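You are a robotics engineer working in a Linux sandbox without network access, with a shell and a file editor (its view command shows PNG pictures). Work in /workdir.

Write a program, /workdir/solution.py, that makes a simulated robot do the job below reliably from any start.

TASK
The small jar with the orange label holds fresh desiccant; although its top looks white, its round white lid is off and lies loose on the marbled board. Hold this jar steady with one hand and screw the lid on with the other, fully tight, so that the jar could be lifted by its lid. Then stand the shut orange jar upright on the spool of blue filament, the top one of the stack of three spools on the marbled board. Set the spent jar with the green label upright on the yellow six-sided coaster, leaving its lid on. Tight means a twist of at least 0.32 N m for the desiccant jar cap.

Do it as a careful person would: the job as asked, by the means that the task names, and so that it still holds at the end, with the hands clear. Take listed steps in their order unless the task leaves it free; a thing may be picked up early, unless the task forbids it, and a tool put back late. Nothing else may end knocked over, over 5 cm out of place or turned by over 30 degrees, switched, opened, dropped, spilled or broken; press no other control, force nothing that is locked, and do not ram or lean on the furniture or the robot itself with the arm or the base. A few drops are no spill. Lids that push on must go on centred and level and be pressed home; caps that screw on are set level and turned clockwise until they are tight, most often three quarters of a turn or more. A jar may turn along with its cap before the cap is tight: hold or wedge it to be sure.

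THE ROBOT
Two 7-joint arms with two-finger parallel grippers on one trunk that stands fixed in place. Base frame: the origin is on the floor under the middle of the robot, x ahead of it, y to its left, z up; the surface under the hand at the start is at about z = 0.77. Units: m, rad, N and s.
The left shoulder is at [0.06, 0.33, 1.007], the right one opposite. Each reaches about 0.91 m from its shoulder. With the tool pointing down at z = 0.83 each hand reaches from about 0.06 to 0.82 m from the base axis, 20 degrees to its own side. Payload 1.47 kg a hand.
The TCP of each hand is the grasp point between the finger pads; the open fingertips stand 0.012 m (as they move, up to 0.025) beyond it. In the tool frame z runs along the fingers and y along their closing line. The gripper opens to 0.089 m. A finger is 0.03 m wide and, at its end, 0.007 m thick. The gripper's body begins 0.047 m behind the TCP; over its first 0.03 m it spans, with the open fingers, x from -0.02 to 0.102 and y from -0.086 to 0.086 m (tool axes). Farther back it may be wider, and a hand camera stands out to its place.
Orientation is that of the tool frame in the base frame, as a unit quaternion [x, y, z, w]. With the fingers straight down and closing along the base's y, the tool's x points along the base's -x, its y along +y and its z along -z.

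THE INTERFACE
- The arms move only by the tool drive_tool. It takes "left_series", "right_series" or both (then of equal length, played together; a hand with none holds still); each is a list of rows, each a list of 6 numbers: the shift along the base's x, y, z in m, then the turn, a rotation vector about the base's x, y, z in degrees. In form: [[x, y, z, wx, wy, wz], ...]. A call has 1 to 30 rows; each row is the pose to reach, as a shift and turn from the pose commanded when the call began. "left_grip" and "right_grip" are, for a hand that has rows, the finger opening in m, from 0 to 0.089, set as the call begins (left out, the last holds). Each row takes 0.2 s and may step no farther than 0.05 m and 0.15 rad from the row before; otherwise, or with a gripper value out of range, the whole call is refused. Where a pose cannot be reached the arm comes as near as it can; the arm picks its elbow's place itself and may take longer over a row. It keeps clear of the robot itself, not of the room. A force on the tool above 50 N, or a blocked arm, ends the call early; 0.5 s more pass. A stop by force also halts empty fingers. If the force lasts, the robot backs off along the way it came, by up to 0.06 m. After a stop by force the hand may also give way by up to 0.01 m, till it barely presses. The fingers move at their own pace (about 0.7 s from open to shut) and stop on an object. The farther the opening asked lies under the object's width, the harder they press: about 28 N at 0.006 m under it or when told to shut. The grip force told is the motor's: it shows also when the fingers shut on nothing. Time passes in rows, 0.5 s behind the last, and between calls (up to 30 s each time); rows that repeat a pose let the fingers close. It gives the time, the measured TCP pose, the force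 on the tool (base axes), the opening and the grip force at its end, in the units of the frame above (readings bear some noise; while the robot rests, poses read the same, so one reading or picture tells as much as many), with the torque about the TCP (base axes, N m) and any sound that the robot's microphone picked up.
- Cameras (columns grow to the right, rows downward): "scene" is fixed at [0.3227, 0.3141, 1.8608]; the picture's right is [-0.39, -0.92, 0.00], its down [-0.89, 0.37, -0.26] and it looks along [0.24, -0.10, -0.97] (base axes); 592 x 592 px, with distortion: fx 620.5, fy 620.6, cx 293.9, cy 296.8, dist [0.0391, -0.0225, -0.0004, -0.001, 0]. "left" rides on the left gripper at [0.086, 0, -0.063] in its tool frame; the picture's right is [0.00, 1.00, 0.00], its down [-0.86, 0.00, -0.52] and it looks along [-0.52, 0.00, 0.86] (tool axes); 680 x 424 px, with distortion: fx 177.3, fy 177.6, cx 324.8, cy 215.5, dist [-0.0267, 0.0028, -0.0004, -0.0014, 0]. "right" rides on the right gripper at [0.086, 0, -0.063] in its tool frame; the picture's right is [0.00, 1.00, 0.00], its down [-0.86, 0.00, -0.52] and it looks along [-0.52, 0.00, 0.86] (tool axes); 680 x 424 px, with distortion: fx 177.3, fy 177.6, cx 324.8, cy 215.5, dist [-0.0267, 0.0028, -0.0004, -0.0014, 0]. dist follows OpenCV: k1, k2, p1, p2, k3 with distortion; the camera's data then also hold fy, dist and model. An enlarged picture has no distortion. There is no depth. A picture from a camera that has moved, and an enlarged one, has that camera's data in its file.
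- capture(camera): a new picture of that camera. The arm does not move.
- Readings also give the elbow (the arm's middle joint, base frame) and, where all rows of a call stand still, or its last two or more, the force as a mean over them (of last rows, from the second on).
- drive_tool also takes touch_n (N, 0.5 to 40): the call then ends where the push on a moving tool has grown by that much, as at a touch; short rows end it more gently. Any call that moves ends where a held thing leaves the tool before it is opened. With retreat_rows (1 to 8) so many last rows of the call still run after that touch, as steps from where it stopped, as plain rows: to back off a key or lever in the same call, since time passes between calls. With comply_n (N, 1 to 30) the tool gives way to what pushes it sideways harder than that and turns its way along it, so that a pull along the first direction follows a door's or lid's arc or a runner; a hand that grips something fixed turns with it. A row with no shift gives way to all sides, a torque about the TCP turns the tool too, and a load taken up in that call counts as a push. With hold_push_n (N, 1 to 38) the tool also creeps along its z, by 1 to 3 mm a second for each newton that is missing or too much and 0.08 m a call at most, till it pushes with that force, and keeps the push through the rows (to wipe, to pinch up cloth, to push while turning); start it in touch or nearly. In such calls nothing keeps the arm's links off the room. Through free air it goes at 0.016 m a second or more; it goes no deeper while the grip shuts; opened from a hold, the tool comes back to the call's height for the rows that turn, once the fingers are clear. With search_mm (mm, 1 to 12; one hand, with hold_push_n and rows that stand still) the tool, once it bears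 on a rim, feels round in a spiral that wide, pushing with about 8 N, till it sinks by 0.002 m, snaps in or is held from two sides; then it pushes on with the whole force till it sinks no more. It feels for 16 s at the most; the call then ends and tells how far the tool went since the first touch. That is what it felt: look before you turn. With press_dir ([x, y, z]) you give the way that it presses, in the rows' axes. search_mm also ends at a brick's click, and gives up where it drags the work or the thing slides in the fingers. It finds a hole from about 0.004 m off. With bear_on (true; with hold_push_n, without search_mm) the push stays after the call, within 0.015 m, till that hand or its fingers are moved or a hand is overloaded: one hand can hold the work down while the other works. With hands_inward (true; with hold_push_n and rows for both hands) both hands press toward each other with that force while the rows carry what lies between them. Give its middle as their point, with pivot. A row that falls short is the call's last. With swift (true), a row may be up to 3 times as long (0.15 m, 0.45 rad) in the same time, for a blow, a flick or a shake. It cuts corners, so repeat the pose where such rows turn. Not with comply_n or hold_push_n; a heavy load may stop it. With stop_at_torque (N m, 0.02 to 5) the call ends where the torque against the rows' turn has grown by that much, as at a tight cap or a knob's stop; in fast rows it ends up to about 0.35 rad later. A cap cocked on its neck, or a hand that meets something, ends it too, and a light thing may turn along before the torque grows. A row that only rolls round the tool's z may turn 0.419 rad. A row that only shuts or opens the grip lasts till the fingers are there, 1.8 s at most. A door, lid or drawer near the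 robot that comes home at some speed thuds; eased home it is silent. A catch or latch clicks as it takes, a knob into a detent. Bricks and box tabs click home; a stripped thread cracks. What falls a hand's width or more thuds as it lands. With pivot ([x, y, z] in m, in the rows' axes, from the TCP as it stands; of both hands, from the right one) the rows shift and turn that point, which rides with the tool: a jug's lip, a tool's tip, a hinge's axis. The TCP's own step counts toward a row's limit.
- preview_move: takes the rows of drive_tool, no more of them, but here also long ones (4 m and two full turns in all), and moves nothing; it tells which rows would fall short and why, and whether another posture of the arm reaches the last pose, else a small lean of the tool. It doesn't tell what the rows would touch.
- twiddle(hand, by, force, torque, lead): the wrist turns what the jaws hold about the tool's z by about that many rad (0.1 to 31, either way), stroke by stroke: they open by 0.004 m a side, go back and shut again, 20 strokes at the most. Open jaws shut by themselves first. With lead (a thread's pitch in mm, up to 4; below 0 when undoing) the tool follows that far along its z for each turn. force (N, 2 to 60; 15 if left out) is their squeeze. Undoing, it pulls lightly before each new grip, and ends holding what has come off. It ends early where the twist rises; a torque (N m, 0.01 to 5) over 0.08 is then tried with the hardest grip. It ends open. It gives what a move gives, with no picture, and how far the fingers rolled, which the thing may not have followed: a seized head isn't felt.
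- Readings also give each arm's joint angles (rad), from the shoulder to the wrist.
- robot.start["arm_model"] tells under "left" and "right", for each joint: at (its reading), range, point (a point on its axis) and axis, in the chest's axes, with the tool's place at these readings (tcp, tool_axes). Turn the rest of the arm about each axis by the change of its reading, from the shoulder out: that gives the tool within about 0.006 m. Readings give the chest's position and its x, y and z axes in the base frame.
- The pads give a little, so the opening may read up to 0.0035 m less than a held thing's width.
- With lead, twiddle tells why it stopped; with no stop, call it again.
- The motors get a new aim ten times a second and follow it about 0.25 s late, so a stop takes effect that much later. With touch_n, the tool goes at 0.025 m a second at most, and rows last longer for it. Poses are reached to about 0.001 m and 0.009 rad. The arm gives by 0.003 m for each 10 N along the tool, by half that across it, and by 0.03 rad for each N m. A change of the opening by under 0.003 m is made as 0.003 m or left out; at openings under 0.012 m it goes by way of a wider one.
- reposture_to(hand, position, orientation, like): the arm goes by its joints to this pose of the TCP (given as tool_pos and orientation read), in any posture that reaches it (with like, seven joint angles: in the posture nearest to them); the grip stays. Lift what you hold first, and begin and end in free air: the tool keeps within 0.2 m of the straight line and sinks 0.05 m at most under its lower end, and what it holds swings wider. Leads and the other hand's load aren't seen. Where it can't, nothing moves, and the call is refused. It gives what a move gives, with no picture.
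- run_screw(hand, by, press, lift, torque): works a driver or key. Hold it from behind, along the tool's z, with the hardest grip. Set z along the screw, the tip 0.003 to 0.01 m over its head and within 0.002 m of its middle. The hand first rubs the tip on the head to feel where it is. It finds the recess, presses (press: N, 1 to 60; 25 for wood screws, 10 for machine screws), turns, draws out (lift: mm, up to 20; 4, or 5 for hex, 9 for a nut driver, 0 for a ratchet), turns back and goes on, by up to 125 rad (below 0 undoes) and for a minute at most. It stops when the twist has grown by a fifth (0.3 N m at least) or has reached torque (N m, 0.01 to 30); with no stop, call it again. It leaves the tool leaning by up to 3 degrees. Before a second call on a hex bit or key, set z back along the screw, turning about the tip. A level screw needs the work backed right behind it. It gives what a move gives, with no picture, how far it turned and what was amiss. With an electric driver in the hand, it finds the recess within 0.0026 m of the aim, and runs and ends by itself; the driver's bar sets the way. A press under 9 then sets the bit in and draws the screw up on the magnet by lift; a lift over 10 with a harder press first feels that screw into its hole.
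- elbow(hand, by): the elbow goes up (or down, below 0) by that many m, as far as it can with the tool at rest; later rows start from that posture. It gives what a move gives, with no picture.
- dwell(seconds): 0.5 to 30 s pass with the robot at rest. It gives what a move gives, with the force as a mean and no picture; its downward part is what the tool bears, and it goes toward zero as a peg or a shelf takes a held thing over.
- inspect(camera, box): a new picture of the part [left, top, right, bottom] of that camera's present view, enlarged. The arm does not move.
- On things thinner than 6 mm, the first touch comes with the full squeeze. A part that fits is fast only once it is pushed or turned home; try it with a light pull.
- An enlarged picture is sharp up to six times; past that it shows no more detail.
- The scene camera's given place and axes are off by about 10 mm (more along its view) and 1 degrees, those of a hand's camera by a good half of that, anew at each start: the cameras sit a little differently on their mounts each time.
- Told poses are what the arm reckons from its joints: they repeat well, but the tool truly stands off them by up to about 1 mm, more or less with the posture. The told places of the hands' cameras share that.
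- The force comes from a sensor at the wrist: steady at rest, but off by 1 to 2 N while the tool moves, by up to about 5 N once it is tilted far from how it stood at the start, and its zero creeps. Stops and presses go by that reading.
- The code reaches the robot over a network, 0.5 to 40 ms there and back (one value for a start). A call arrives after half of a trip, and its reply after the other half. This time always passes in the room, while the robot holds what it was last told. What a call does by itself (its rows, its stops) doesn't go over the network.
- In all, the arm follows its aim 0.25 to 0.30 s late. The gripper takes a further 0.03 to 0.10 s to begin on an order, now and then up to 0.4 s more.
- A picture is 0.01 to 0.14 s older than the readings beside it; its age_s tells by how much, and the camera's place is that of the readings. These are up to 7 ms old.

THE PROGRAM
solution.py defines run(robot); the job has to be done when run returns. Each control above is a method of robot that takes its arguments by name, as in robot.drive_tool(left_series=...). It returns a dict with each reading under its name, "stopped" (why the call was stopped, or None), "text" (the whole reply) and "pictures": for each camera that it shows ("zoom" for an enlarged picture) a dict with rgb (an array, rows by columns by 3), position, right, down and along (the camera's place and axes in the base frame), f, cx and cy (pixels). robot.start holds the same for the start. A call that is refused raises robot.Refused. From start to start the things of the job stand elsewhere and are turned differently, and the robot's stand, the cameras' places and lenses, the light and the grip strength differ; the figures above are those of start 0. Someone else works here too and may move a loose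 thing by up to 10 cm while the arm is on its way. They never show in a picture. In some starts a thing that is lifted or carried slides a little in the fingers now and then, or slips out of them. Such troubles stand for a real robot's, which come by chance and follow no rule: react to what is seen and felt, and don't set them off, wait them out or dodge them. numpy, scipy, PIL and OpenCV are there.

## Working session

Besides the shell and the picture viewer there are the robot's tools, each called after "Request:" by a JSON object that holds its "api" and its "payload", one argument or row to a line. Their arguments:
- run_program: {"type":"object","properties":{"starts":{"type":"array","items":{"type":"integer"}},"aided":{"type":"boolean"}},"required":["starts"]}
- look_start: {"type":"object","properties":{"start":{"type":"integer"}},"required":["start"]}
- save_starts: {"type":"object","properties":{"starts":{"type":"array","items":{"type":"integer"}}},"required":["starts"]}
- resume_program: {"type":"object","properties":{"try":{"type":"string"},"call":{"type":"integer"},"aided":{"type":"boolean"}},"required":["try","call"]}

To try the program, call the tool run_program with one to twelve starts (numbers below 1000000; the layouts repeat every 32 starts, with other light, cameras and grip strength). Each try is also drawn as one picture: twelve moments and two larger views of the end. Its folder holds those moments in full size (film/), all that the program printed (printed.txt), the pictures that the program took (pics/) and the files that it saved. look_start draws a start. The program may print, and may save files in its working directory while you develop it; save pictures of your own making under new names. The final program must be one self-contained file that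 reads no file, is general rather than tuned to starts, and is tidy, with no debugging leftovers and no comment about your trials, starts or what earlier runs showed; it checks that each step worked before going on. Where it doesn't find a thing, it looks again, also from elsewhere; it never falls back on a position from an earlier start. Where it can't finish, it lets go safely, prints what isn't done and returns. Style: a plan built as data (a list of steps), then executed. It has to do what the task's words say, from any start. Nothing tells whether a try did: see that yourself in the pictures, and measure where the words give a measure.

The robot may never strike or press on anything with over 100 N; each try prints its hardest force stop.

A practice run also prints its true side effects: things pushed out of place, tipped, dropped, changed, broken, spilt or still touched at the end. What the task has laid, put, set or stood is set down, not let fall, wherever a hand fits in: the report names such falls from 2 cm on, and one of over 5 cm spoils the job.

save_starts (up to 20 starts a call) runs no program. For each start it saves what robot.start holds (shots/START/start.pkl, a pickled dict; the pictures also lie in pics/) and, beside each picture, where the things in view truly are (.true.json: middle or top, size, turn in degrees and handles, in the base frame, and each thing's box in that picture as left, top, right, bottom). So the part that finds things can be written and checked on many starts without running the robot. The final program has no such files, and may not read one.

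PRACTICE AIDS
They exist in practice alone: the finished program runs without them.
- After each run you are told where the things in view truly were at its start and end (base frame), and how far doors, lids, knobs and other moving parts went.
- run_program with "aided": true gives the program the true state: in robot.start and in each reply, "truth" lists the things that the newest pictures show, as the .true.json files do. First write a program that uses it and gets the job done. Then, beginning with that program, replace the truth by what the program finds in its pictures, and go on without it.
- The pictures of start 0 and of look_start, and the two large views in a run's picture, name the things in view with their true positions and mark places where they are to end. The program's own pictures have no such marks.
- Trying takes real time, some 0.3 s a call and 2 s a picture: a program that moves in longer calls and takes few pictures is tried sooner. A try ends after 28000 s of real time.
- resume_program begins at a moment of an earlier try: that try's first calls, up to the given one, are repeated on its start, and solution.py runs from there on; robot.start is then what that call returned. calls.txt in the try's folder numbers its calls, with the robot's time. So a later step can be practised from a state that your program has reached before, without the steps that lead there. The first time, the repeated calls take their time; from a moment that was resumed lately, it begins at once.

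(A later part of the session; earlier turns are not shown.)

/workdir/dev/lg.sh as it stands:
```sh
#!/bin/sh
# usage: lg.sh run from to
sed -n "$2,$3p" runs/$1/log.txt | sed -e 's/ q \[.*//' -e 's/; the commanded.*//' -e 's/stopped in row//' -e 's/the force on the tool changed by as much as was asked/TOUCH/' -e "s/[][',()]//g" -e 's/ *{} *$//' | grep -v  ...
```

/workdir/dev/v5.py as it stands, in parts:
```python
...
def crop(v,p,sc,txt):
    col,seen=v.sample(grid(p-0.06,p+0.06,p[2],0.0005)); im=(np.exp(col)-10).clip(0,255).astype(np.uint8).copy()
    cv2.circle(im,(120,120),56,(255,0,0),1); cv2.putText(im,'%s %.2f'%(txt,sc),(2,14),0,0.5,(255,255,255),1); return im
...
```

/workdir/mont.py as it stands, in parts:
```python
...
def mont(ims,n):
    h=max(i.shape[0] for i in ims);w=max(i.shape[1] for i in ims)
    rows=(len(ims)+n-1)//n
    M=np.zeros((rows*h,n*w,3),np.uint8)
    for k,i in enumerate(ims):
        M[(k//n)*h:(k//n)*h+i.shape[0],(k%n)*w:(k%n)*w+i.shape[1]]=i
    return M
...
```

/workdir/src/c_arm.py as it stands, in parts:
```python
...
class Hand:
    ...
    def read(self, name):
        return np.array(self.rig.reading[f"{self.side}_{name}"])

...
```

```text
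truly, at the start (base frame, m): desiccant jar middle [0.376, 0.382, 0.815], turned 175.0 degrees; filament spool middle [0.815, 0.382, 0.951], turned -10.0 degrees; desiccant jar middle [0.5, 0.42, 0.815], turned -90.0 degrees; hexagon coaster middle [0.561, 0.55, 0.789], turned -121.0 degrees; first filament printer head middle [0.646, 0.07, 0.945], slid to 0.0 (shut 0.0, open 0.235); memory stick middle [0.523, 0.03, 0.812], turned 90.0 degrees; first filament printer feed tube middle [0.697, -0.025, 0.977]; first filament printer first levelling wheel middle [0.62, 0.035, 0.853], turned to 0.0 degrees (shut -90.0, open 90.0); desiccant jar cap middle [0.39, 0.2, 0.792], turned -90.0 degrees; first filament printer gantry middle [0.707, 0.029, 0.962], slid to -0.0004 (shut -0.012, open 0.2); desiccant jar cap middle [0.5, 0.42, 0.842], turned -90.0 degrees; first filament printer extruder lever middle [0.731, 0.065, 1.011], turned to 0.0 degrees (shut 0.0, open 40.0); first filament printer home button middle [0.494, -0.105, 0.821], slid to -0.0 (shut 0.0, open 0.003); first filament printer heat button middle [0.494, -0.131, 0.821], slid to -0.0 (shut 0.0, open 0.003); first filament printer feed button middle [0.494, -0.156, 0.821], slid to -0.0 (shut 0.0, open 0.003); first filament printer middle [0.68, -0.012, 1.098], turned -90.0 degrees
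truly, at the end (base frame, m): desiccant jar middle [0.787, 0.387, 1.013], turned -115.0 degrees; filament spool middle [0.815, 0.382, 0.951], turned -10.0 degrees; desiccant jar middle [0.56, 0.55, 0.822], turned -90.0 degrees; hexagon coaster middle [0.561, 0.55, 0.789], turned -121.0 degrees; first filament printer home button middle [0.494, -0.105, 0.821], slid to -0.0 (shut 0.0, open 0.003); first filament printer heat button middle [0.494, -0.131, 0.821], slid to -0.0 (shut 0.0, open 0.003); first filament printer feed button middle [0.494, -0.156, 0.821], slid to -0.0 (shut 0.0, open 0.003); memory stick middle [0.523, 0.03, 0.812], turned 90.0 degrees; first filament printer print button middle [0.494, -0.182, 0.821], slid to -0.0 (shut 0.0, open 0.003); first filament printer stop button middle [0.494, -0.207, 0.821], slid to -0.0 (shut 0.0, open 0.003); first filament printer file button middle [0.52, -0.21, 0.836], slid to -0.0 (shut 0.0, open 0.003); first filament printer first levelling wheel middle [0.62, 0.035, 0.853], turned to 0.0 degrees (shut -90.0, open 90.0); first filament printer head middle [0.646, 0.07, 0.945], slid to 0.0 (shut 0.0, open 0.235); first filament printer second levelling wheel middle [0.62, -0.141, 0.853], turned to 0.0 degrees (shut -90.0, open 90.0); desiccant jar cap middle [0.56, 0.55, 0.849], turned -90.0 degrees; first filament printer power switch middle [0.605, -0.198, 0.838], turned to -9.0 degrees (shut -9.0, open 9.0)
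truly, parts that move: first filament printer head slides from 0 (shut) to 235 (open) mm: 0 at the start, 0 to 0 on the way, 0 at the end; first filament printer first levelling wheel turns from -90 (shut) to 90 (open) degrees: 0 at the start, 0 to 0 on the way, 0 at the end; first filament printer gantry slides from -12 (shut) to 200 (open) mm: -0.4 at the start, -0.4 to -0.4 on the way, -0.4 at the end; first filament printer extruder lever turns from 0 (shut) to 40 (open) degrees: 0 at the start, 0 to 0 on the way, 0 at the end; first filament printer home button slides from 0 (shut) to 3 (open) mm: -0 at the start, -0 to -0 on the way, -0 at the end; first filament printer heat button slides from 0 (shut) to 3 (open) mm: -0 at the start, -0 to -0 on the way, -0 at the end; first filament printer feed button slides from 0 (shut) to 3 (open) mm: -0 at the start, -0 to -0 on the way, -0 at the end; first filament printer print button slides from 0 (shut) to 3 (open) mm: -0 at the start, -0 to -0 on the way, -0 at the end
the lid is tight after 267 degrees, at 0.58 N m
all done
calls 191 real 1543

start 46: the program ran to its end; ended at 482 s after 338 calls; force stops 0; side effects: none; picture: runs/020_start46/film.png
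truly, at the start (base frame, m): desiccant jar middle [0.511, 0.281, 0.815], turned -28.0 degrees; filament spool middle [0.865, 0.382, 0.951], turned -10.0 degrees; desiccant jar middle [0.55, 0.42, 0.815], turned -90.0 degrees; hexagon coaster middle [0.409, 0.349, 0.789], turned -83.0 degrees; first filament printer head middle [0.696, 0.07, 0.945], slid to 0.0 (shut 0.0, open 0.235); memory stick middle [0.573, 0.03, 0.812], turned 90.0 degrees; desiccant jar cap middle [0.44, 0.2, 0.792], turned -90.0 degrees; first filament printer home button middle [0.544, -0.105, 0.821], slid to -0.0 (shut 0.0, open 0.003); first filament printer heat button middle [0.544, -0.131, 0.821], slid to -0.0 (shut 0.0, open 0.003); first filament printer first levelling wheel middle [0.67, 0.035, 0.853], turned to 0.0 degrees (shut -90.0, open 90.0); first filament printer feed tube middle [0.747, -0.025, 0.977]; first filament printer feed button middle [0.544, -0.156, 0.821], slid to -0.0 (shut 0.0, open 0.003); first filament printer gantry middle [0.757, 0.029, 0.962], slid to -0.0004 (shut -0.012, open 0.2); first filament printer extruder lever middle [0.781, 0.065, 1.011], turned to 0.0 degrees (shut 0.0, open 40.0); first filament printer print button middle [0.544, -0.182, 0.821], slid to -0.0 (shut 0.0, open 0.003); first filament printer middle [0.73, -0.012, 1.098], turned -90.0 degrees
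truly, at the end (base frame, m): desiccant jar middle [0.472, 0.253, 0.815], turned -39.0 degrees; filament spool middle [0.865, 0.382, 0.951], turned -10.0 degrees; desiccant jar middle [0.41, 0.35, 0.822], turned 160.0 degrees; hexagon coaster middle [0.409, 0.349, 0.789], turned -83.0 degrees; first filament printer home button middle [0.544, -0.105, 0.821], slid to -0.0 (shut 0.0, open 0.003); first filament printer heat button middle [0.544, -0.131, 0.821], slid to -0.0 (shut 0.0, open 0.003); first filament printer feed button middle [0.544, -0.156, 0.821], slid to -0.0 (shut 0.0, open 0.003); desiccant jar cap middle [0.41, 0.35, 0.849], turned 160.0 degrees; memory stick middle [0.573, 0.03, 0.812], turned 90.0 degrees; first filament printer print button middle [0.544, -0.182, 0.821], slid to -0.0 (shut 0.0, open 0.003); first filament printer stop button middle [0.544, -0.207, 0.821], slid to -0.0 (shut 0.0, open 0.003); first filament printer file button middle [0.57, -0.21, 0.836], slid to -0.0 (shut 0.0, open 0.003); desiccant jar cap middle [0.473, 0.253, 0.851], turned 83.0 degrees; first filament printer first levelling wheel middle [0.67, 0.035, 0.853], turned to 0.0 degrees (shut -90.0, open 90.0); first filament printer head middle [0.696, 0.07, 0.945], slid to 0.0 (shut 0.0, open 0.235); first filament printer second levelling wheel middle [0.67, -0.141, 0.853], turned to 0.0 degrees (shut -90.0, open 90.0)
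truly, parts that move: first filament printer head slides from 0 (shut) to 235 (open) mm: 0 at the start, 0 to 0 on the way, 0 at the end; first filament printer home button slides from 0 (shut) to 3 (open) mm: -0 at the start, -0 to -0 on the way, -0 at the end; first filament printer heat button slides from 0 (shut) to 3 (open) mm: -0 at the start, -0 to -0 on the way, -0 at the end; first filament printer first levelling wheel turns from -90 (shut) to 90 (open) degrees: 0 at the start, 0 to 0 on the way, 0 at the end; first filament printer feed button slides from 0 (shut) to 3 (open) mm: -0 at the start, -0 to -0 on the way, -0 at the end; first filament printer gantry slides from -12 (shut) to 200 (open) mm: -0.4 at the start, -0.4 to -0.4 on the way, -0.4 at the end; first filament printer extruder lever turns from 0 (shut) to 40 (open) degrees: 0 at the start, 0 to 0 on the way, 0 at the end; first filament printer print button slides from 0 (shut) to 3 (open) mm: -0 at the start, -0 to -0 on the way, -0 at the end
hold the orange jar and screw its lid tight: the orange jar has been moved
set the lid on the orange jar: the orange jar is no longer where it was
set the lid on the orange jar: the lid is not to be seen
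not done: set the lid on the orange jar; hold the orange jar and screw its lid tight; stand the orange jar on the blue spool; clear the hands and check the result
calls 338 real 2795

start 47: the program ran to its end; ended at 219 s after 189 calls; force stops 0; side effects: none; picture: runs/020_start47/film.png
truly, at the start (base frame, m): desiccant jar middle [0.397, 0.265, 0.815], turned -14.0 degrees; filament spool middle [0.865, 0.382, 0.951], turned -10.0 degrees; desiccant jar middle [0.55, 0.42, 0.815], turned -90.0 degrees; hexagon coaster middle [0.481, 0.535, 0.789], turned 79.0 degrees; first filament printer head middle [0.696, 0.07, 0.945], slid to 0.0 (shut 0.0, open 0.235); desiccant jar cap middle [0.44, 0.2, 0.792], turned -90.0 degrees; memory stick middle [0.573, 0.03, 0.812], turned 90.0 degrees; desiccant jar cap middle [0.55, 0.42, 0.842], turned -90.0 degrees; first filament printer home button middle [0.544, -0.105, 0.821], slid to -0.0 (shut 0.0, open 0.003); first filament printer first levelling wheel middle [0.67, 0.035, 0.853], turned to 0.0 degrees (shut -90.0, open 90.0); first filament printer heat button middle [0.544, -0.131, 0.821], slid to -0.0 (shut 0.0, open 0.003); first filament printer feed tube middle [0.747, -0.025, 0.977]; first filament printer gantry middle [0.757, 0.029, 0.962], slid to -0.0004 (shut -0.012, open 0.2); first filament printer feed button middle [0.544, -0.156, 0.821], slid to -0.0 (shut 0.0, open 0.003); first filament printer extruder lever middle [0.781, 0.065, 1.011], turned to 0.0 degrees (shut 0.0, open 40.0); first filament printer print button middle [0.544, -0.182, 0.821], slid to -0.0 (shut 0.0, open 0.003)
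truly, at the end (base frame, m): desiccant jar middle [0.837, 0.387, 1.013], turned 38.0 degrees; filament spool middle [0.865, 0.382, 0.951], turned -10.0 degrees; desiccant jar middle [0.482, 0.538, 0.822], turned -90.0 degrees; hexagon coaster middle [0.481, 0.535, 0.789], turned 79.0 degrees; first filament printer home button middle [0.544, -0.105, 0.821], slid to -0.0 (shut 0.0, open 0.003); first filament printer heat button middle [0.544, -0.131, 0.821], slid to -0.0 (shut 0.0, open 0.003); first filament printer feed button middle [0.544, -0.156, 0.821], slid to -0.0 (shut 0.0, open 0.003); memory stick middle [0.573, 0.03, 0.812], turned 90.0 degrees; first filament printer print button middle [0.544, -0.182, 0.821], slid to -0.0 (shut 0.0, open 0.003); first filament printer stop button middle [0.544, -0.207, 0.821], slid to -0.0 (shut 0.0, open 0.003); desiccant jar cap middle [0.482, 0.538, 0.849], turned -90.0 degrees; first filament printer file button middle [0.57, -0.21, 0.836], slid to -0.0 (shut 0.0, open 0.003); first filament printer first levelling wheel middle [0.67, 0.035, 0.853], turned to 0.0 degrees (shut -90.0, open 90.0); first filament printer head middle [0.696, 0.07, 0.945], slid to 0.0 (shut 0.0, open 0.235); first filament printer second levelling wheel middle [0.67, -0.141, 0.853], turned to 0.0 degrees (shut -90.0, open 90.0); first filament printer power switch middle [0.655, -0.198, 0.838], turned to -9.0 degrees (shut -9.0, open 9.0)
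truly, parts that move: first filament printer head slides from 0 (shut) to 235 (open) mm: 0 at the start, 0 to 0 on the way, 0 at the end; first filament printer home button slides from 0 (shut) to 3 (open) mm: -0 at the start, -0 to -0 on the way, -0 at the end; first filament printer first levelling wheel turns from -90 (shut) to 90 (open) degrees: 0 at the start, 0 to 0 on the way, 0 at the end; first filament printer heat button slides from 0 (shut) to 3 (open) mm: -0 at the start, -0 to -0 on the way, -0 at the end; first filament printer gantry slides from -12 (shut) to 200 (open) mm: -0.4 at the start, -0.4 to -0.4 on the way, -0.4 at the end; first filament printer feed button slides from 0 (shut) to 3 (open) mm: -0 at the start, -0 to -0 on the way, -0 at the end; first filament printer extruder lever turns from 0 (shut) to 40 (open) degrees: 0 at the start, 0 to 0 on the way, 0 at the end; first filament printer print button slides from 0 (shut) to 3 (open) mm: -0 at the start, -0 to -0 on the way, -0 at the end
the lid is tight after 264 degrees, at 0.55 N m
all done
calls 189 real 1522
```

```bash
cd /workdir; grep -n "^[>!] \(survey\|set_lid\|screw\|hold\|move_jar\|recover\|take\|set_on\|stand\|check\)\|^things" runs/020_start46/log.txt | sed -e "s/[][',()]//g" | cut -c1-220 | head -50
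```

```text
1:> survey
29:things {spool: 0.8661 0.3795 0.0 0.198 orange: 0.513 0.2795 0.0 0.059 green: 0.5519 0.4184 0.0 0.062 coaster: 0.411 0.3485 -0.0 0.007 lid: 0.4409 0.198 -0.0 0.012} mount -0.0004 -0.0018  0.0163  0.0013  0.0012  0.0071
30:> move_jar_to_work_place
50:> take orange 0.035 0.04
72:> set_lid
92:> take lid 0.023 0.02
126:> move_jar_to_work_place
146:> take orange 0.035 0.04
168:> set_lid
189:> screw_lid
190:> hold_jar 82
213:! hold_jar the orange jar has been moved
214:! screw_lid the orange jar has been moved
215:> recover
222:> survey
248:things {spool: 0.8668 0.3798 -0.0 0.198 orange: 0.4736 0.2525 0.0 0.059 green: 0.552 0.4183 0.0 0.062 coaster: 0.4114 0.3489 0.0 0.007 lid: 0.5025 0.3164 0.0 0.012} mount -0.0004 -0.0018  0.0163  0.0013  0.0012  0.00
249:> set_lid
269:> take lid 0.023 0.02
306:> set_lid
321:! set_lid the orange jar is no longer where it was
322:> recover
325:> survey
369:things {spool: 0.8668 0.3799 -0.0 0.198 orange: 0.4717 0.2548 0.0 0.059 green: 0.5521 0.4183 0.0 0.062 coaster: 0.4107 0.3489 -0.0 0.007} mount -0.0004 -0.0018  0.0163  0.0013  0.0012  0.0071 board 0.7857833285634822
370:> set_lid
371:! set_lid the lid is not to be seen
372:> recover
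375:> survey
419:things {spool: 0.8662 0.3798 0.0 0.198 orange: 0.4716 0.2551 -0.0 0.059 green: 0.552 0.4184 0.0 0.062 coaster: 0.4104 0.3491 -0.0 0.007} mount -0.0004 -0.0018  0.0163  0.0013  0.0012  0.0071 board 0.7857833285634822
420:> set_on_coaster
440:> take green 0.035 0.04
478:> check_result
479:> survey
523:things {spool: 0.8663 0.3801 0.0 0.198 orange: 0.4717 0.2549 -0.0 0.059 green: 0.4119 0.3478 0.0 0.065 coaster: 0.4099 0.3497 -0.0 0.007} mount -0.0004 -0.0018  0.0163  0.0013  0.0012  0.0071 board 0.7857833285634822
525:> check_result
526:> survey
570:things {spool: 0.8666 0.3799 0.0 0.198 orange: 0.4714 0.2551 0.0 0.059 green: 0.4121 0.3481 -0.0 0.065 coaster: 0.4103 0.3481 0.0 0.007} mount -0.0004 -0.0018  0.0163  0.0013  0.0012  0.0071 board 0.7857833285634822
572:> check_result
573:> survey
617:things {spool: 0.8664 0.3801 0.0 0.198 orange: 0.4714 0.2552 0.0 0.059 green: 0.4121 0.348 0.0 0.065 coaster: 0.4107 0.3483 0.0 0.007} mount -0.0004 -0.0018  0.0163  0.0013  0.0012  0.0071 board 0.7857833285634822
619:> check_result
620:> survey
664:things {spool: 0.8668 0.3802 0.0 0.198 orange: 0.4714 0.2553 0.0 0.059 green: 0.4119 0.348 -0.0 0.065 coaster: 0.4107 0.3482 -0.0 0.007} mount -0.0004 -0.0018  0.0163  0.0013  0.0012  0.0071 board 0.7857833285634822
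666:> check_result
667:> survey
711:things {spool: 0.8663 0.3802 -0.0 0.198 orange: 0.4713 0.255 0.0 0.059 green: 0.4121 0.348 0.0 0.065 coaster: 0.4102 0.3492 -0.0 0.007} mount -0.0004 -0.0018  0.0163  0.0013  0.0012  0.0071 board 0.7857833285634822
```

View /workdir/runs/020_start46/film.png

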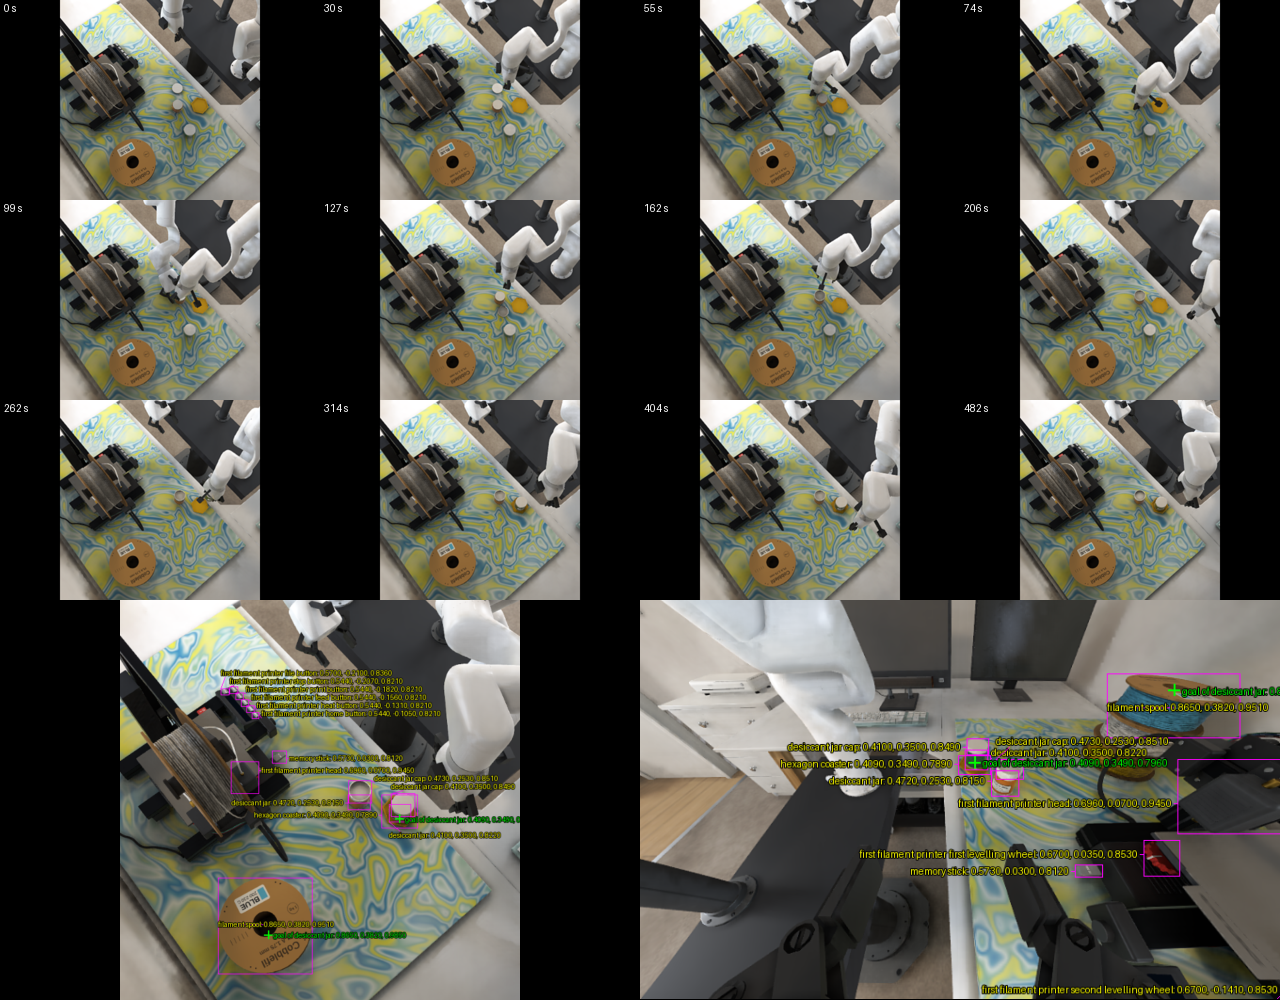

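```bash
cd /workdir; W=170 dev/lg.sh 020_start46 66 222 | grep -v "^  #[0-9]* cap\|best_heading"; ls runs/020_start46/pics | wc -l
```

```text
  #36 t46.0 l 0.4697 0.2696 0.8909 w 0.0716 F 0.0 0.2 -0.1 Tz 0.0 0.12
  search h0.059 0.58 0.471 0.274 0.0
< sight False
> set_lid
> measure lid -70.0
  #40 t47.6 l 0.4705 0.1173 0.8958 w 0.0716 F 0.2 0.2 -0.1 Tz -0.01 0.11 {left_grip: 0.072}  
  disc 0.4417 0.1985 0.7976 1.0
< measure 0.01178663084531073
  #43 t49.0 l 0.4421 0.1991 0.8907 w 0.0716 F 0.2 0.0 -0.1 Tz 0.0 0.12 {left_grip: 0.072}  
  search h0.012 0.92 0.441 0.199 -0.0
< sight True
  #45 t50.1 l 0.4416 0.198 0.8608 w 0.0716 F 0.2 0.3 0.1 Tz 0.0 0.11
  #46 t54.0 l 0.4412 0.1986 0.8045 w 0.0716 F -0.3 0.6 0.8 Tz -0.01 0.09 {touch_n: 3}  17 left hand: TOUCH
  #47 t54.9 l 0.4419 0.1979 0.8091 w 0.0716 F -0.1 0.0 0.0 Tz 0.01 0.09
> take lid 0.023 0.02
  #48 t56.0 l 0.4419 0.1979 0.8092 w 0.0577 F 0.2 0.1 0.3 Tz 0.01 0.09 {left_grip: 0.04}  
  #50 t57.3 l 0.4417 0.1985 0.8295 w 0.0577 F 0.1 0.0 -0.1 Tz 0.01 0.08
  changed 0.000 of 7064
> measure orange -70
  #53 t58.9 l 0.501 0.1932 0.8958 w 0.0577 F 0.1 0.0 0.0 Tz 0.01 0.1
  changed 0.000 of 7064
  disc 0.4711 0.2695 0.8448 1.0
< measure 0.05904183546197994
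  #57 t60.6 l 0.4712 0.269 0.8905 w 0.0577 F -0.1 -0.1 -0.2 Tz 0.01 0.11
  #58 t61.6 l 0.4709 0.27 0.8842 w 0.0577 F 0.1 0.3 0.1 Tz 0.0 0.11
  #59 t63.4 l 0.4714 0.2696 0.8678 w 0.0577 F 0.0 0.3 0.1 Tz 0.01 0.1 {touch_n: 3}  6 left hand: TOUCH
  changed 0.000 of 7064
> let_go 0.0
  #61 t64.3 l 0.4714 0.2695 0.8678 w 0.0716 F -0.2 0.3 0.1 Tz 0.01 0.1 {left_grip: 0.072}  
  #62 t65.4 l 0.4704 0.2689 0.8913 w 0.0716 F 0.0 0.0 0.1 Tz 0.0 0.09
> lid_height
> measure orange -70.04953118076037
  #64 t66.7 l 0.5008 0.1891 0.8965 w 0.0716 F 0.0 0.3 0.0 Tz 0.01 0.07 {left_grip: 0.072}  
  disc 0.4758 0.2685 0.8534 1.0
< measure 0.067662361059045
< lid_height 0.067662361059045
> move_jar_to_work_place
> measure orange -70.0
  #69 t68.4 l 0.5053 0.1878 0.8965 w 0.0716 F 0.0 0.2 0.0 Tz 0.0 0.08 {left_grip: 0.072}  
  disc 0.4759 0.2687 0.8533 0.94
< measure 0.0675416373752632
  #73 t69.8 l 0.4763 0.2694 0.8915 w 0.0797 F 0.2 -0.1 0.1 Tz 0.01 0.06 {left_grip: 0.08}  
  search h0.068 0.82 0.475 0.27 -0.0
< sight True
  #75 t73.5 l 0.4753 0.2683 0.8214 w 0.0797 F 0.0 0.2 0.3 Tz 0.01 0.05 {touch_n: 5}  
> take orange 0.035 0.04
  #76 t74.6 l 0.476 0.2677 0.8215 w 0.0564 F 0.4 -0.2 0.4 Tz -0.01 0.05 {left_grip: 0.04}  
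  #78 t76.4 l 0.476 0.2675 0.8619 w 0.0564 F -0.2 0.0 -1.0 Tz 0.01 0.04
  changed 0.000 of 21401
  #81 t77.3 l 0.4695 0.2505 0.8612 w 0.0564 F 0.0 0.3 -0.7 Tz 0.0 0.08
  changed 0.000 of 21401
  #83 t80.3 l 0.4705 0.2503 0.8215 w 0.0564 F -0.4 0.3 1.0 Tz 0.0 0.08 {touch_n: 3}  12 left hand: TOUCH
  changed 0.000 of 21401
> let_go 0.0
  #85 t81.2 l 0.4706 0.2503 0.8215 w 0.0716 F 0.0 0.1 0.0 Tz 0.01 0.08 {left_grip: 0.072}  
  #86 t82.9 l 0.4702 0.2502 0.8914 w 0.0716 F 0.0 0.1 -0.1 Tz 0.0 0.07
  search h0.068 0.84 0.47 0.256 0.0
< sight False
> set_lid
> lid_height
> measure orange -69.8902368932795
  #89 t84.3 l 0.4996 0.1744 0.8966 w 0.0716 F 0.0 0.2 0.0 Tz 0.01 0.09 {left_grip: 0.072}  
  disc 0.4718 0.2527 0.8527 0.97
< measure 0.0669282038821214
< lid_height 0.0669282038821214
> lid_height
> measure orange -69.89014375958817
  #93 t85.3 l 0.501 0.1726 0.8965 w 0.0716 F 0.2 0.3 0.2 Tz 0.0 0.06 {left_grip: 0.072}  
  disc 0.4717 0.2525 0.8528 0.92
< measure 0.06696747007077442
< lid_height 0.06696747007077442
> screw_lid
> hold_jar 82
  #96 t87.1 l 0.4755 0.2769 0.9463 w 0.0716 F 0.1 -0.1 0.0 Tz 0.01 0.09 {left_grip: 0.072}  
  #97 t89.2 r 0.46 0.1731 0.9223 w 0.08 F 0.7 0.3 0.7 Tz 0.0 0.08 {right_grip: 0.08}  
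  search h0.067 0.81 0.471 0.254 -0.0
< sight True
  #99 t90.5 r 0.4609 0.1732 0.8626 w 0.08 F 0.6 0.1 0.7 Tz 0.0 0.08
  #100 t94.2 r 0.4606 0.1737 0.8092 w 0.08 F 0.6 0.2 0.8 Tz 0.0 0.09 {touch_n: 3}  16 right hand: TOUCH
  #101 t95.1 r 0.4606 0.1734 0.8119 w 0.08 F 0.8 0.2 0.7 Tz 0.0 0.11
  search h0.067 0.97 0.471 0.253 0.0
< sight True
  #103 t98.9 r 0.4706 0.2458 0.8126 w 0.08 F 0.5 0.1 0.9 Tz 0.0 0.06 {touch_n: 5}  
  #104 t100.0 r 0.4708 0.246 0.8126 w 0.0577 F 0.6 0.4 0.8 Tz 0.0 0.08 {right_grip: 0.04}  
  search h0.067 0.65 0.477 0.26 0.0
< sight False
! hold_jar the orange jar has been moved
! screw_lid the orange jar has been moved
> recover
  #106 t100.7 l 0.4754 0.2769 0.9463 w 0.0716 F 0.1 0.2 0.1 Tz 0.0 0.07 {left_grip: 0.072}  
  #107 t101.6 l 0.4754 0.2769 0.9463 w 0.0716 F 0.4 0.2 0.0 Tz 0.0 0.06
  #108 t102.5 r 0.4708 0.246 0.8127 w 0.0797 F 0.7 0.3 0.8 Tz 0.0 0.08 {right_grip: 0.08}  
  #109 t104.5 r 0.4591 0.1673 0.8273 w 0.0797 F 0.8 0.1 0.6 Tz 0.0 0.11
  #110 t105.8 r 0.4594 0.1675 0.9365 w 0.0797 F 0.6 0.2 0.6 Tz 0.0 0.07
  #111 t107.9 r 0.3197 -0.0304 1.0059 w 0.0797 F 0.6 0.2 0.6 Tz 0.02 0.09
> survey
278
```

```bash
cd /workdir; ls runs/020_start46/pics/*.png | sed 's/.*\///' | tr '\n' ' ' | cut -c1-900; echo; cat > dev/seat.py <<'EOF'
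import sys,re,glob
import numpy as np
for f in sorted(sum([glob.glob(f'runs/{p}_*/log.txt') for p in sys.argv[1:]],[])):
    L=open(f).read().split('\n')
    num=lambda s:np.array([float(x) for x in re.findall(r'-?\d+\.\d*',s)])
    try:
        i=next(k for k,l in enumerate(L) if l.startswith('> take lid'))
        lid=num([l for l in L[:i] if l.startswith('  disc')][-1]); z0=num([l for l in L[:i] if 'touch_n' in l][-1].split(' l ')[1])[2]
        j=next(k for k in range(i,len(L)) if L[k].startswith('> let_go'))
        jar=num([l for l in L[:j] if l.startswith('  disc')][-1]); t=num([l for l in L[:j] if 'touch_n' in l][-1].split(' l ')[1])[:3]
        jh=num([l for l in L[:j] if l.startswith('< measure')][-1])[0]; hd=num([l for l in L[:j] if l.startswith('> measure lid')][-1]+'.')[0]
        after=num(next(l for l in L[j:] if l.startswith('  disc'))); h=num(next(l for l in L[j:] if l.startswith('< lid_height')))[0]
        off=np.round((lid[:2]-[0.39,0.2])/0.05)*0.05; err=lid[:2]-[0.39,0.2]-off; c=np.array([-np.sin(np.radians(hd)),np.cos(np.radians(hd))])
        print(f[5:-8].ljust(12),'hd %4d'%hd,'liderr',(1000*err).round(1),'close %.1f'%(1000*err@c),'touch %.1f'%(1000*(t[2]-z0+0.018)),'jar %.1f lid %.1f'%(1000*jh,1000*h),'shift',(1000*(after-jar)[:2]).round(1),'end',[round(1000*num(l)[0],1) for l in L[j:] if l.startswith('< lid_height')][1:])
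    except (StopIteration,IndexError) as e: print(f,'-')
EOF
python3 dev/seat.py 015 016 019 020
```

```text
000_left.png 000_right.png 000_scene.png 007_left.png 009_left.png 012_left.png 014_left.png 017_left.png 019_left.png 024_left.png 025_zoom.png 028_left.png 032_left.png 034_left.png 037_left.png 040_left.png 043_left.png 047_left.png 048_zoom.png 051_left.png 057_left.png 059_left.png 062_left.png 063_left.png 064_zoom.png 069_left.png 075_left.png 076_zoom.png 080_left.png 081_zoom.png 084_left.png 088_left.png 090_left.png 093_left.png 096_left.png 099_left.png 102_left.png 103_zoom.png 107_left.png 108_zoom.png 111_left.png 116_left.png 120_left.png 132_left.png 134_left.png 137_left.png 139_left.png 141_left.png 144_left.png 149_left.png 150_zoom.png 152_left.png 158_left.png 160_left.png 163_left.png 165_left.png 166_left.png 167_zoom.png 172_left.png 177_left.png 178_zoom.png 181_left.png 182_zoom.png 183_left.png 190_left.png 193_left.png 195_left.png 197_left.png 199_left.png 2

015_start16  hd  -70 liderr [ 0.8 -0.2] close 0.7 touch 85.6 jar 59.2 lid 65.4 shift [ 1.9 -2.1] end [np.float64(62.4)]
015_start17  hd  -70 liderr [ 0.7 -0.9] close 0.3 touch 76.2 jar 59.5 lid 65.3 shift [-0.1  0.6] end [np.float64(65.6), np.float64(65.4), np.float64(65.8), np.float64(65.6)]
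015_start18  hd  -70 liderr [ 0.3 -0.4] close 0.1 touch 75.8 jar 58.5 lid 64.8 shift [ 0.7 -0.7] end [np.float64(61.6)]
015_start19  hd  -70 liderr [ 0.8 -0.9] close 0.4 touch 76.0 jar 58.4 lid 64.4 shift [0.3 0. ] end [np.float64(61.8)]
015_start20  hd  -70 liderr [ 0.2 -1.1] close -0.2 touch 76.4 jar 57.9 lid 64.1 shift [-0.3  0. ] end [np.float64(61.2)]
015_start21  hd  -60 liderr [1.5 0.6] close 1.6 touch 76.3 jar 59.4 lid 65.5 shift [0.6 0.2] end [np.float64(62.5)]
015_start22  hd -150 liderr [-0.  -0.3] close 0.3 touch 76.2 jar 58.4 lid 64.4 shift [-1.1 -0.6] end [np.float64(61.6)]
015_start23  hd  -70 liderr [ 1.  -0.9] close 0.6 touch 76.4 jar 60.0 lid 66.1 shift [0.5 0. ] end [np.float64(63.2)]
015_start24  hd  -70 liderr [ 0.2 -0.2] close 0.1 touch 76.1 jar 58.2 lid 64.4 shift [-0.1  0.5] end [np.float64(61.5)]
015_start25  hd  -70 liderr [1.1 0.1] close 1.1 touch 81.1 jar 59.2 lid 65.2 shift [ 0.7 -0.2] end [np.float64(62.5)]
015_start27  hd  -70 liderr [ 0.2 -0.9] close -0.1 touch 76.5 jar 59.0 lid 65.0 shift [ 0.4 -0.3] end [np.float64(62.2)]
015_start30  hd  -70 liderr [ 0.7 -0.5] close 0.5 touch 76.2 jar 59.0 lid 65.2 shift [0.3 0.3] end [np.float64(62.2)]
016_start16  hd  -70 liderr [0.7 0. ] close 0.7 touch 76.2 jar 58.9 lid 65.1 shift [ 0.3 -0.3] end [np.float64(62.3)]
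016_start17  hd  -70 liderr [ 0.2 -0.6] close -0.0 touch 76.2 jar 59.1 lid 65.0 shift [0.5 0.2] end [np.float64(62.0)]
016_start19  hd  -70 liderr [ 0.3 -0.3] close 0.2 touch 76.5 jar 59.1 lid 65.0 shift [0.4 0.1] end [np.float64(62.2)]
016_start26  hd  -70 liderr [1.6 0.4] close 1.6 touch 75.9 jar 59.4 lid 65.2 shift [0.2 0.3] end [np.float64(62.3)]
016_start28  hd  -50 liderr [ 0.8 -0. ] close 0.6 touch 76.3 jar 59.5 lid 65.5 shift [ 0.  -0.6] end [np.float64(62.5)]
016_start29  hd  -50 liderr [0.7 0.8] close 1.1 touch 76.0 jar 58.6 lid 64.5 shift [0.9 0.6] end [np.float64(61.9)]
016_start3   hd  -70 liderr [0.9 0.4] close 1.0 touch 76.8 jar 58.1 lid 64.4 shift [1.1 0.2] end [np.float64(61.8)]
016_start31  hd  -60 liderr [ 0.1 -0.2] close -0.0 touch 76.5 jar 58.5 lid 64.5 shift [0.  0.2] end [np.float64(61.5)]
016_start32  hd  -70 liderr [1.1 0.5] close 1.2 touch 76.1 jar 59.1 lid 65.3 shift [ 0.7 -0.5] end [np.float64(61.6)]
016_start33  hd -120 liderr [ 0.5 -0.1] close 0.5 touch 76.1 jar 58.3 lid 64.4 shift [-0.3 -0.2] end [np.float64(61.5)]
016_start34  hd  -60 liderr [ 1.2 -0.6] close 0.7 touch 76.4 jar 58.4 lid 64.5 shift [0.9 0.4] end [np.float64(61.6)]
016_start35  hd  -70 liderr [-0.6 -0.9] close -0.9 touch 76.6 jar 59.3 lid 65.4 shift [-0.9 -0.5] end [np.float64(62.4)]
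019_start17  hd  -70 liderr [ 0.6 -0.8] close 0.3 touch 76.2 jar 59.1 lid 65.0 shift [-0.4  1. ] end [np.float64(62.4)]
019_start22  hd -150 liderr [-0.  0.] close -0.0 touch 76.7 jar 59.1 lid 65.4 shift [ 1.3 -0.1] end [np.float64(62.3)]
019_start23  hd  -70 liderr [ 1.3 -0.9] close 0.9 touch 76.0 jar 59.8 lid 66.0 shift [0.3 0.4] end [np.float64(63.2)]
019_start26  hd  -70 liderr [1.9 0.6] close 2.0 touch 75.9 jar 59.4 lid 65.7 shift [-0.4  0.7] end [np.float64(62.4)]
019_start28  hd  -50 liderr [ 1.1 -0.2] close 0.7 touch 75.9 jar 59.7 lid 65.5 shift [ 0.5 -0.7] end [np.float64(62.9)]
019_start29  hd  -50 liderr [0.8 0.9] close 1.2 touch 76.3 jar 59.1 lid 65.4 shift [0.  1.6] end [np.float64(61.6)]
020_start36  hd  -40 liderr [0.7 0.3] close 0.7 touch 76.2 jar 58.3 lid 64.1 shift [0.3 0.1] end [np.float64(61.4)]
020_start37  hd  -60 liderr [ 0.7 -0.2] close 0.5 touch 76.0 jar 58.8 lid 65.1 shift [ 0.8 -0.1] end [np.float64(62.0)]
020_start38  hd  -70 liderr [ 1.  -0.5] close 0.8 touch 75.6 jar 58.7 lid 64.5 shift [0.8 0.8] end [np.float64(61.8)]
020_start39  hd  -70 liderr [ 0.4 -0.9] close 0.1 touch 74.4 jar 58.5 lid 64.6 shift [-0.3 -1. ] end [np.float64(61.8)]
020_start40  hd  -70 liderr [-0.1 -1.2] close -0.5 touch 76.4 jar 59.3 lid 65.3 shift [-0.1  1. ] end [np.float64(62.5)]
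020_start41  hd  -70 liderr [0.5 0.4] close 0.6 touch 76.6 jar 60.0 lid 66.1 shift [0.9 0.7] end [np.float64(63.5)]
020_start42  hd  -70 liderr [ 0.5 -1. ] close 0.1 touch 76.4 jar 58.7 lid 64.7 shift [0.7 1.2] end [np.float64(61.8)]
020_start43  hd  -70 liderr [ 0.4 -0.9] close 0.1 touch 76.2 jar 58.8 lid 65.1 shift [0.2 0.3] end [np.float64(62.0)]
020_start44  hd  -70 liderr [ 0.4 -0.6] close 0.2 touch 76.7 jar 57.3 lid 63.4 shift [0.  0.8] end [np.float64(60.5)]
020_start45  hd  -70 liderr [0.9 0. ] close 0.8 touch 76.5 jar 58.6 lid 64.7 shift [ 1.2 -0.1] end [np.float64(61.8)]
020_start46  hd  -70 liderr [ 1.7 -1.5] close 1.1 touch 81.3 jar 59.0 lid 67.7 shift [ 4.7 -1. ] end [np.float64(66.9), np.float64(67.0), np.float64(67.8)]
020_start47  hd  -70 liderr [ 0.2 -0.7] close -0.1 touch 76.3 jar 58.8 lid 65.1 shift [ 1.4 -0.1] end [np.float64(61.8)]
```

```bash
cd /workdir; cat mont.py | head -20; python3 - <<'EOF'
from PIL import Image
import numpy as np
from mont import mont
d='runs/020_start46/pics/'
ims=[np.array(Image.open(d+n+'_left.png').convert('RGB').crop((220,130,440,350)).resize((380,380),Image.BICUBIC)) for n in ('057','059','062','069')]
ims+=[np.array(Image.open(d+n+'_zoom.png').convert('RGB').resize((380,380))) for n in ('064','076','103')]
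ims+=[np.array(Image.open(d+n+'_left.png').convert('RGB').crop((220,130,440,350)).resize((380,380),Image.BICUBIC)) for n in ('120',)]
Image.fromarray(mont(ims,4)).save('m0.png')
EOF
```

```text
import pickle,numpy as np,cv2,sys
def mont(ims,n):
    h=max(i.shape[0] for i in ims);w=max(i.shape[1] for i in ims)
    rows=(len(ims)+n-1)//n
    M=np.zeros((rows*h,n*w,3),np.uint8)
    for k,i in enumerate(ims):
        M[(k//n)*h:(k//n)*h+i.shape[0],(k%n)*w:(k%n)*w+i.shape[1]]=i
    return M
if __name__=='__main__':
    ims=[pickle.load(open(f'shots/{i}/start.pkl','rb'))['pictures']['scene']['rgb'] for i in range(6)]
    cv2.imwrite('m0.png',mont(ims,3)[...,::-1])
    ims=[pickle.load(open(f'shots/{i}/start.pkl','rb'))['pictures'][c]['rgb'] for i in range(3) for c in ['left','right']]
    cv2.imwrite('m1.png',mont(ims,2)[...,::-1])
```

View /workdir/m0.png

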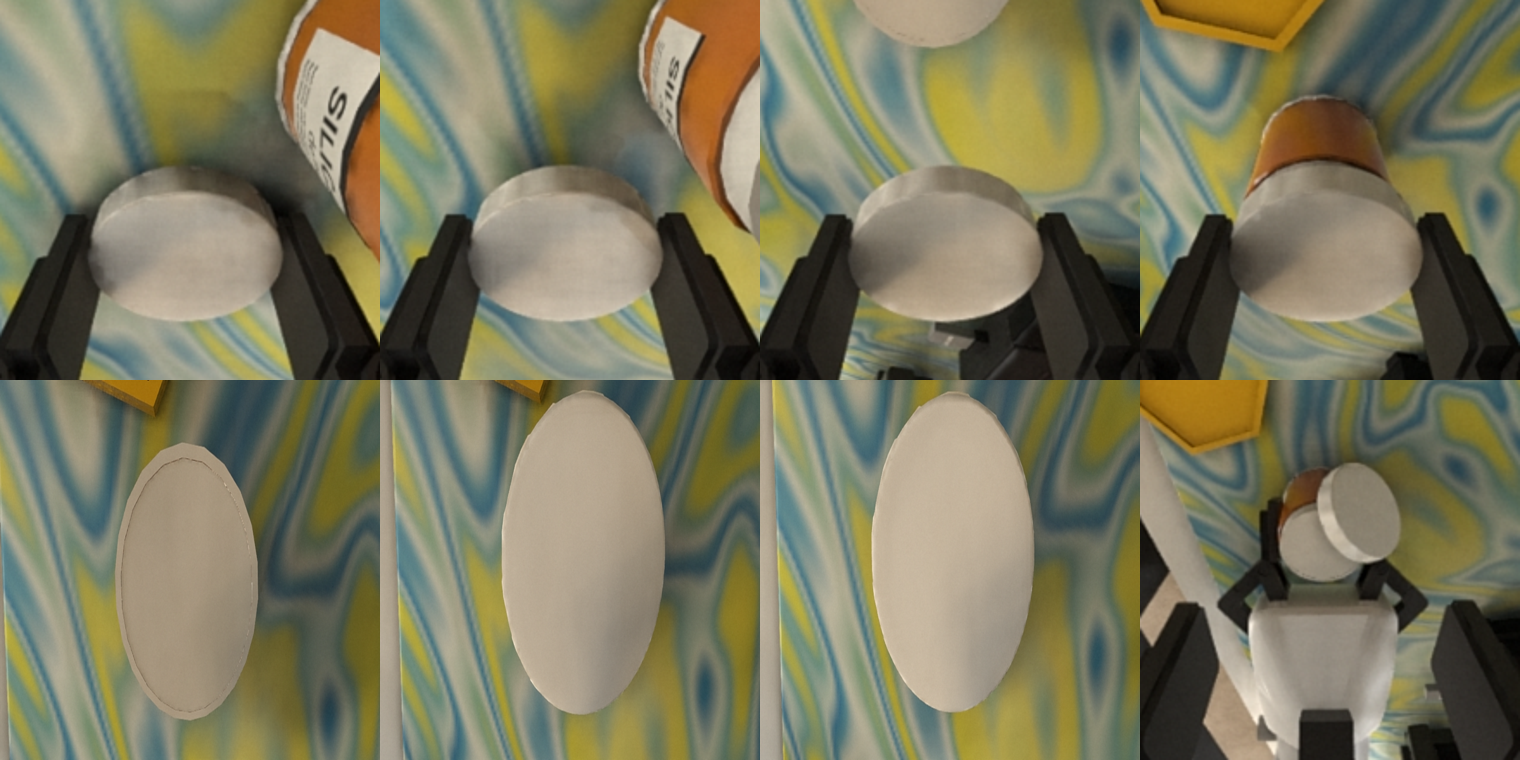

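```bash
cd /workdir; cat > dev/bias.py <<'EOF'
import sys,re,glob
import numpy as np
num=lambda s:np.array([float(x) for x in re.findall(r'-?\d+\.\d*',s)])
for f in sorted(sum([glob.glob(f'runs/{p}_*/log.txt') for p in sys.argv[1:]],[])):
    L=open(f).read().split('\n'); out=''
    for i,l in enumerate(L):
        if l.startswith('> let_go 0.003') or (l.startswith('> let_go 0.0') and 'take orange' in [x for x in L[:i] if x.startswith('> take')][-1] and not any('take lid' in x for x in L[:i])):
            t=num(L[i+1].split(' l ')[1])[:3]
            try:
                k=next(k for k in range(i,len(L)) if L[k].startswith(('> measure green','> measure orange')))
                d=num(next(x for x in L[k:] if x.startswith('  disc'))); cam=num(next(x for x in L[k:] if ' l [' in x).split(' l ')[1])[:3]
            except StopIteration: continue
            h=(cam-d[:3])[:2]; h/=np.linalg.norm(h); c=np.array([-h[1],h[0]])
            out+='  %s hd %4d close %5.1f along %5.1f'%(L[k].split()[2][0],np.degrees(np.arctan2(h[1],h[0])),1000*(d[:2]-t[:2])@c,1000*(d[:2]-t[:2])@h)
    m=next(l for l in L if l.startswith('things'))
    print(f[5:-8].ljust(12),(1000*num(m.split('mount')[1].replace('. ','.0 '))[:6]).round(0),out)
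EOF
python3 dev/bias.py 016 020
```

```text
016_start16  [ -2.  -5.   9.   6.  13. -11.]   o hd  -69 close   0.1 along   0.3  g hd  -70 close   0.9 along   0.4
016_start17  [ -4.  -0.  -0. -17.   6.   3.]   g hd  -69 close  -0.2 along   0.6
016_start19  [ 2. -1.  1. -4. -4.  6.]   g hd  -69 close   0.2 along  -0.2
016_start26  [-8. -2.  1. -5.  1.  2.]   o hd  -69 close  -0.5 along  -0.1  g hd  -70 close   0.4 along   0.9
016_start28  [-2.  4.  2.  0.  0. 12.]   o hd  -49 close  -0.7 along   0.6  g hd  -70 close   0.6 along   0.2
016_start29  [ -3.  -1.   3.   4.   2. -11.]   g hd  -70 close   0.5 along   0.4
016_start3   [ 3.  9.  2. -7. -3.  3.]   g hd  -70 close   0.6 along   0.4
016_start31  [ 4.  1.  2. -0.  1.  4.]   o hd  -60 close   0.8 along   0.1  g hd  -70 close   0.7 along  -0.1
016_start32  [-11.   6.  -7.   2.  -8.   6.]   o hd  -69 close   0.3 along   0.2  g hd  -79 close   0.2 along  -0.3
016_start33  [-2.  4. -4.  4. -6. -1.]   g hd  -70 close   0.5 along   0.3
016_start34  [ 5.  4. -8.  4.  4.  1.]   g hd  -70 close   0.8 along   0.1
016_start35  [-5. -1.  8. -3. -6. -2.]   g hd  -70 close  -0.5 along  -1.0
020_start36  [ 6.  5.  0. -1. -1. -3.]   g hd  -70 close   0.2 along  -0.0
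020_start37  [-3. -1.  7. -1. -5.  0.]   g hd  -70 close  -0.8 along  -0.3
020_start38  [ 0. -2. -4.  1.  3. -6.]   o hd  -71 close   1.8 along  -0.0  g hd  -70 close   1.0 along  -0.1
020_start39  [ -3.   3.  -8. -14.   4.  -0.]   o hd  -69 close   0.4 along  -0.2  g hd  -69 close  -0.1 along   0.5
020_start40  [-10.  -1. -13.   1.   4.   1.]   o hd  -71 close   1.4 along   0.0  g hd  -69 close  -0.0 along  -1.1
020_start41  [ 2.  3. -2.  2.  1. -3.]   g hd  -70 close   0.6 along  -1.0
020_start42  [ -1.   3.   2. -17.   8.   4.]   o hd  -71 close   1.6 along   0.0  g hd  -70 close   0.5 along  -0.1
020_start43  [ -1.   3. -16.   4.   3.   5.]   g hd  -70 close   0.5 along  -0.6
020_start44  [  4.   8. -19.   7.  -1.  -0.]   o hd  -70 close   1.0 along   0.8  g hd  -70 close   0.1 along   0.0
020_start45  [ -1.   5. -10.  -2.   6.  -7.]   o hd  -69 close   0.4 along  -0.2  g hd  -70 close   0.9 along  -0.0
020_start46  [-0. -2. 16.  1.  1.  7.]   o hd  -68 close   1.4 along   0.5  g hd  179 close   0.8 along  -1.3
020_start47  [-2. -3. -4.  7. -4.  0.]   o hd  -70 close   0.6 along  -0.3  g hd  -70 close   0.4 along  -0.8
```

```bash
cd /workdir; cat runs/020_start46/pics/062_left.json | tr -d ' \n' | cut -c1-600; echo; sed -n 1,3p runs/020_start46/calls.txt | cut -c1-200; sed -n 57,64p runs/020_start46/calls.txt | cut -c1-160; cat dev/held.py | head -30
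```

```text
{"position":[0.472,0.2743,0.9591],"right":[0.9404,0.3399,0.0041],"down":[0.288,-0.8031,0.5216],"along":[0.1806,-0.4894,-0.8532],"f":177.3,"cx":324.8,"cy":215.5,"fy":177.6,"dist":[-0.0267,0.0028,-0.0004,-0.0014,0],"model":"radial","age_s":0.019}

1 2.5 s reposture_to
2 3.8 s reposture_to
3 4.7 s drive_tool
57 60.6 s drive_tool
58 61.6 s drive_tool
59 63.4 s drive_tool
60 63.4 s capture
61 64.3 s drive_tool
62 65.4 s drive_tool
63 65.4 s preview_move
64 66.7 s drive_tool
import re,sys,ast,json,glob,pickle,numpy as np
from PIL import Image
exec(open('src/a_vision.py').read()); exec(open('src/b_scene.py').read())
def pic(run,n):
    f=f'runs/{run}/pics/{n:03d}_left'; d=json.load(open(f+'.json'))
    d={k:(np.array(v) if isinstance(v,list) else v) for k,v in d.items()}; d['rgb']=np.array(Image.open(f+'.png').convert('RGB')); return d
def cases(run):
    L=open(f'runs/{run}/log.txt').read().split('\n'); tcp=None; name=None
    F=sorted(int(f.split('/')[-1][:3]) for f in glob.glob(f'runs/{run}/pics/*_left.png'))[1:]; k=-1
    for i,l in enumerate(L):
        m=re.match(r'  #\d+ t[\d.]+ l (\[.*?\]) w ([\d.]+)',l)
        if m: tcp=np.array(ast.literal_eval(m[1])); w=float(m[2])
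        if l.startswith('> take '): name=l.split()[2]; depth=float(l.split()[3]); first=True
        m=re.match(r'  #\d+ cap (\[.*\])?',l)
        if m: k+=1
        if m and name and (first or L[i+1].startswith('  changed')):
            T=[t for t in ast.literal_eval(m[1] or '[]') if t[0]==('cap' if name=='lid' else 'jar')]
            t=min(T,key=lambda t:np.linalg.norm(np.array(t[1])-1000*tcp)) if T else ('',[0,0,0],0,0); d=np.array(t[1])-1000*tcp
            v=View(pic(run,F[k]),np.zeros(6))
            if first:
                first=False; tcp0=tcp; ref=d; a=v.axes; R=np.column_stack([-0.857*a[:,1]-0.515*a[:,2],a[:,0],-0.515*a[:,1]+0.857*a[:,2]])
                bodies=[[(0,y,z) for y in(-.09,.09) for z in(-.04,-.06)]]+[[(x,s*(w/2+o),z) for x in(-.016,.016) for o,z in((0,.022),(.008,.022),(0,-.047),(.045,-.047))] for s in(-1,1)]
                for b in bodies: v.hide(tcp+np.array(b)@R.T)
                px=cv2.erode(v.outline(Thing(LID if name=='lid' else SHUT_JAR,tcp-depth*UP).corners(0)),np.ones((7,7)))>v.hidden
                v0=v; continue
            yield dict(v0=v0,v=v,tcp0=tcp0,tcp=tcp,R0=R,depth=depth,run=run,name=name,n=F[k],px=px,a=v0.picture['rgb'],b=v.picture['rgb'],dz=d[2]-ref[2],h=abs(np.hypot(*d[:2])-np.hypot(*ref[:2])),tilt=t[3],old=float(L[i+1].split()[1]))
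if __name__=='__main__':
    C=[]
    for r in sorted(glob.glob('runs/016_*')):
        for c in cases(r[5:]):
```

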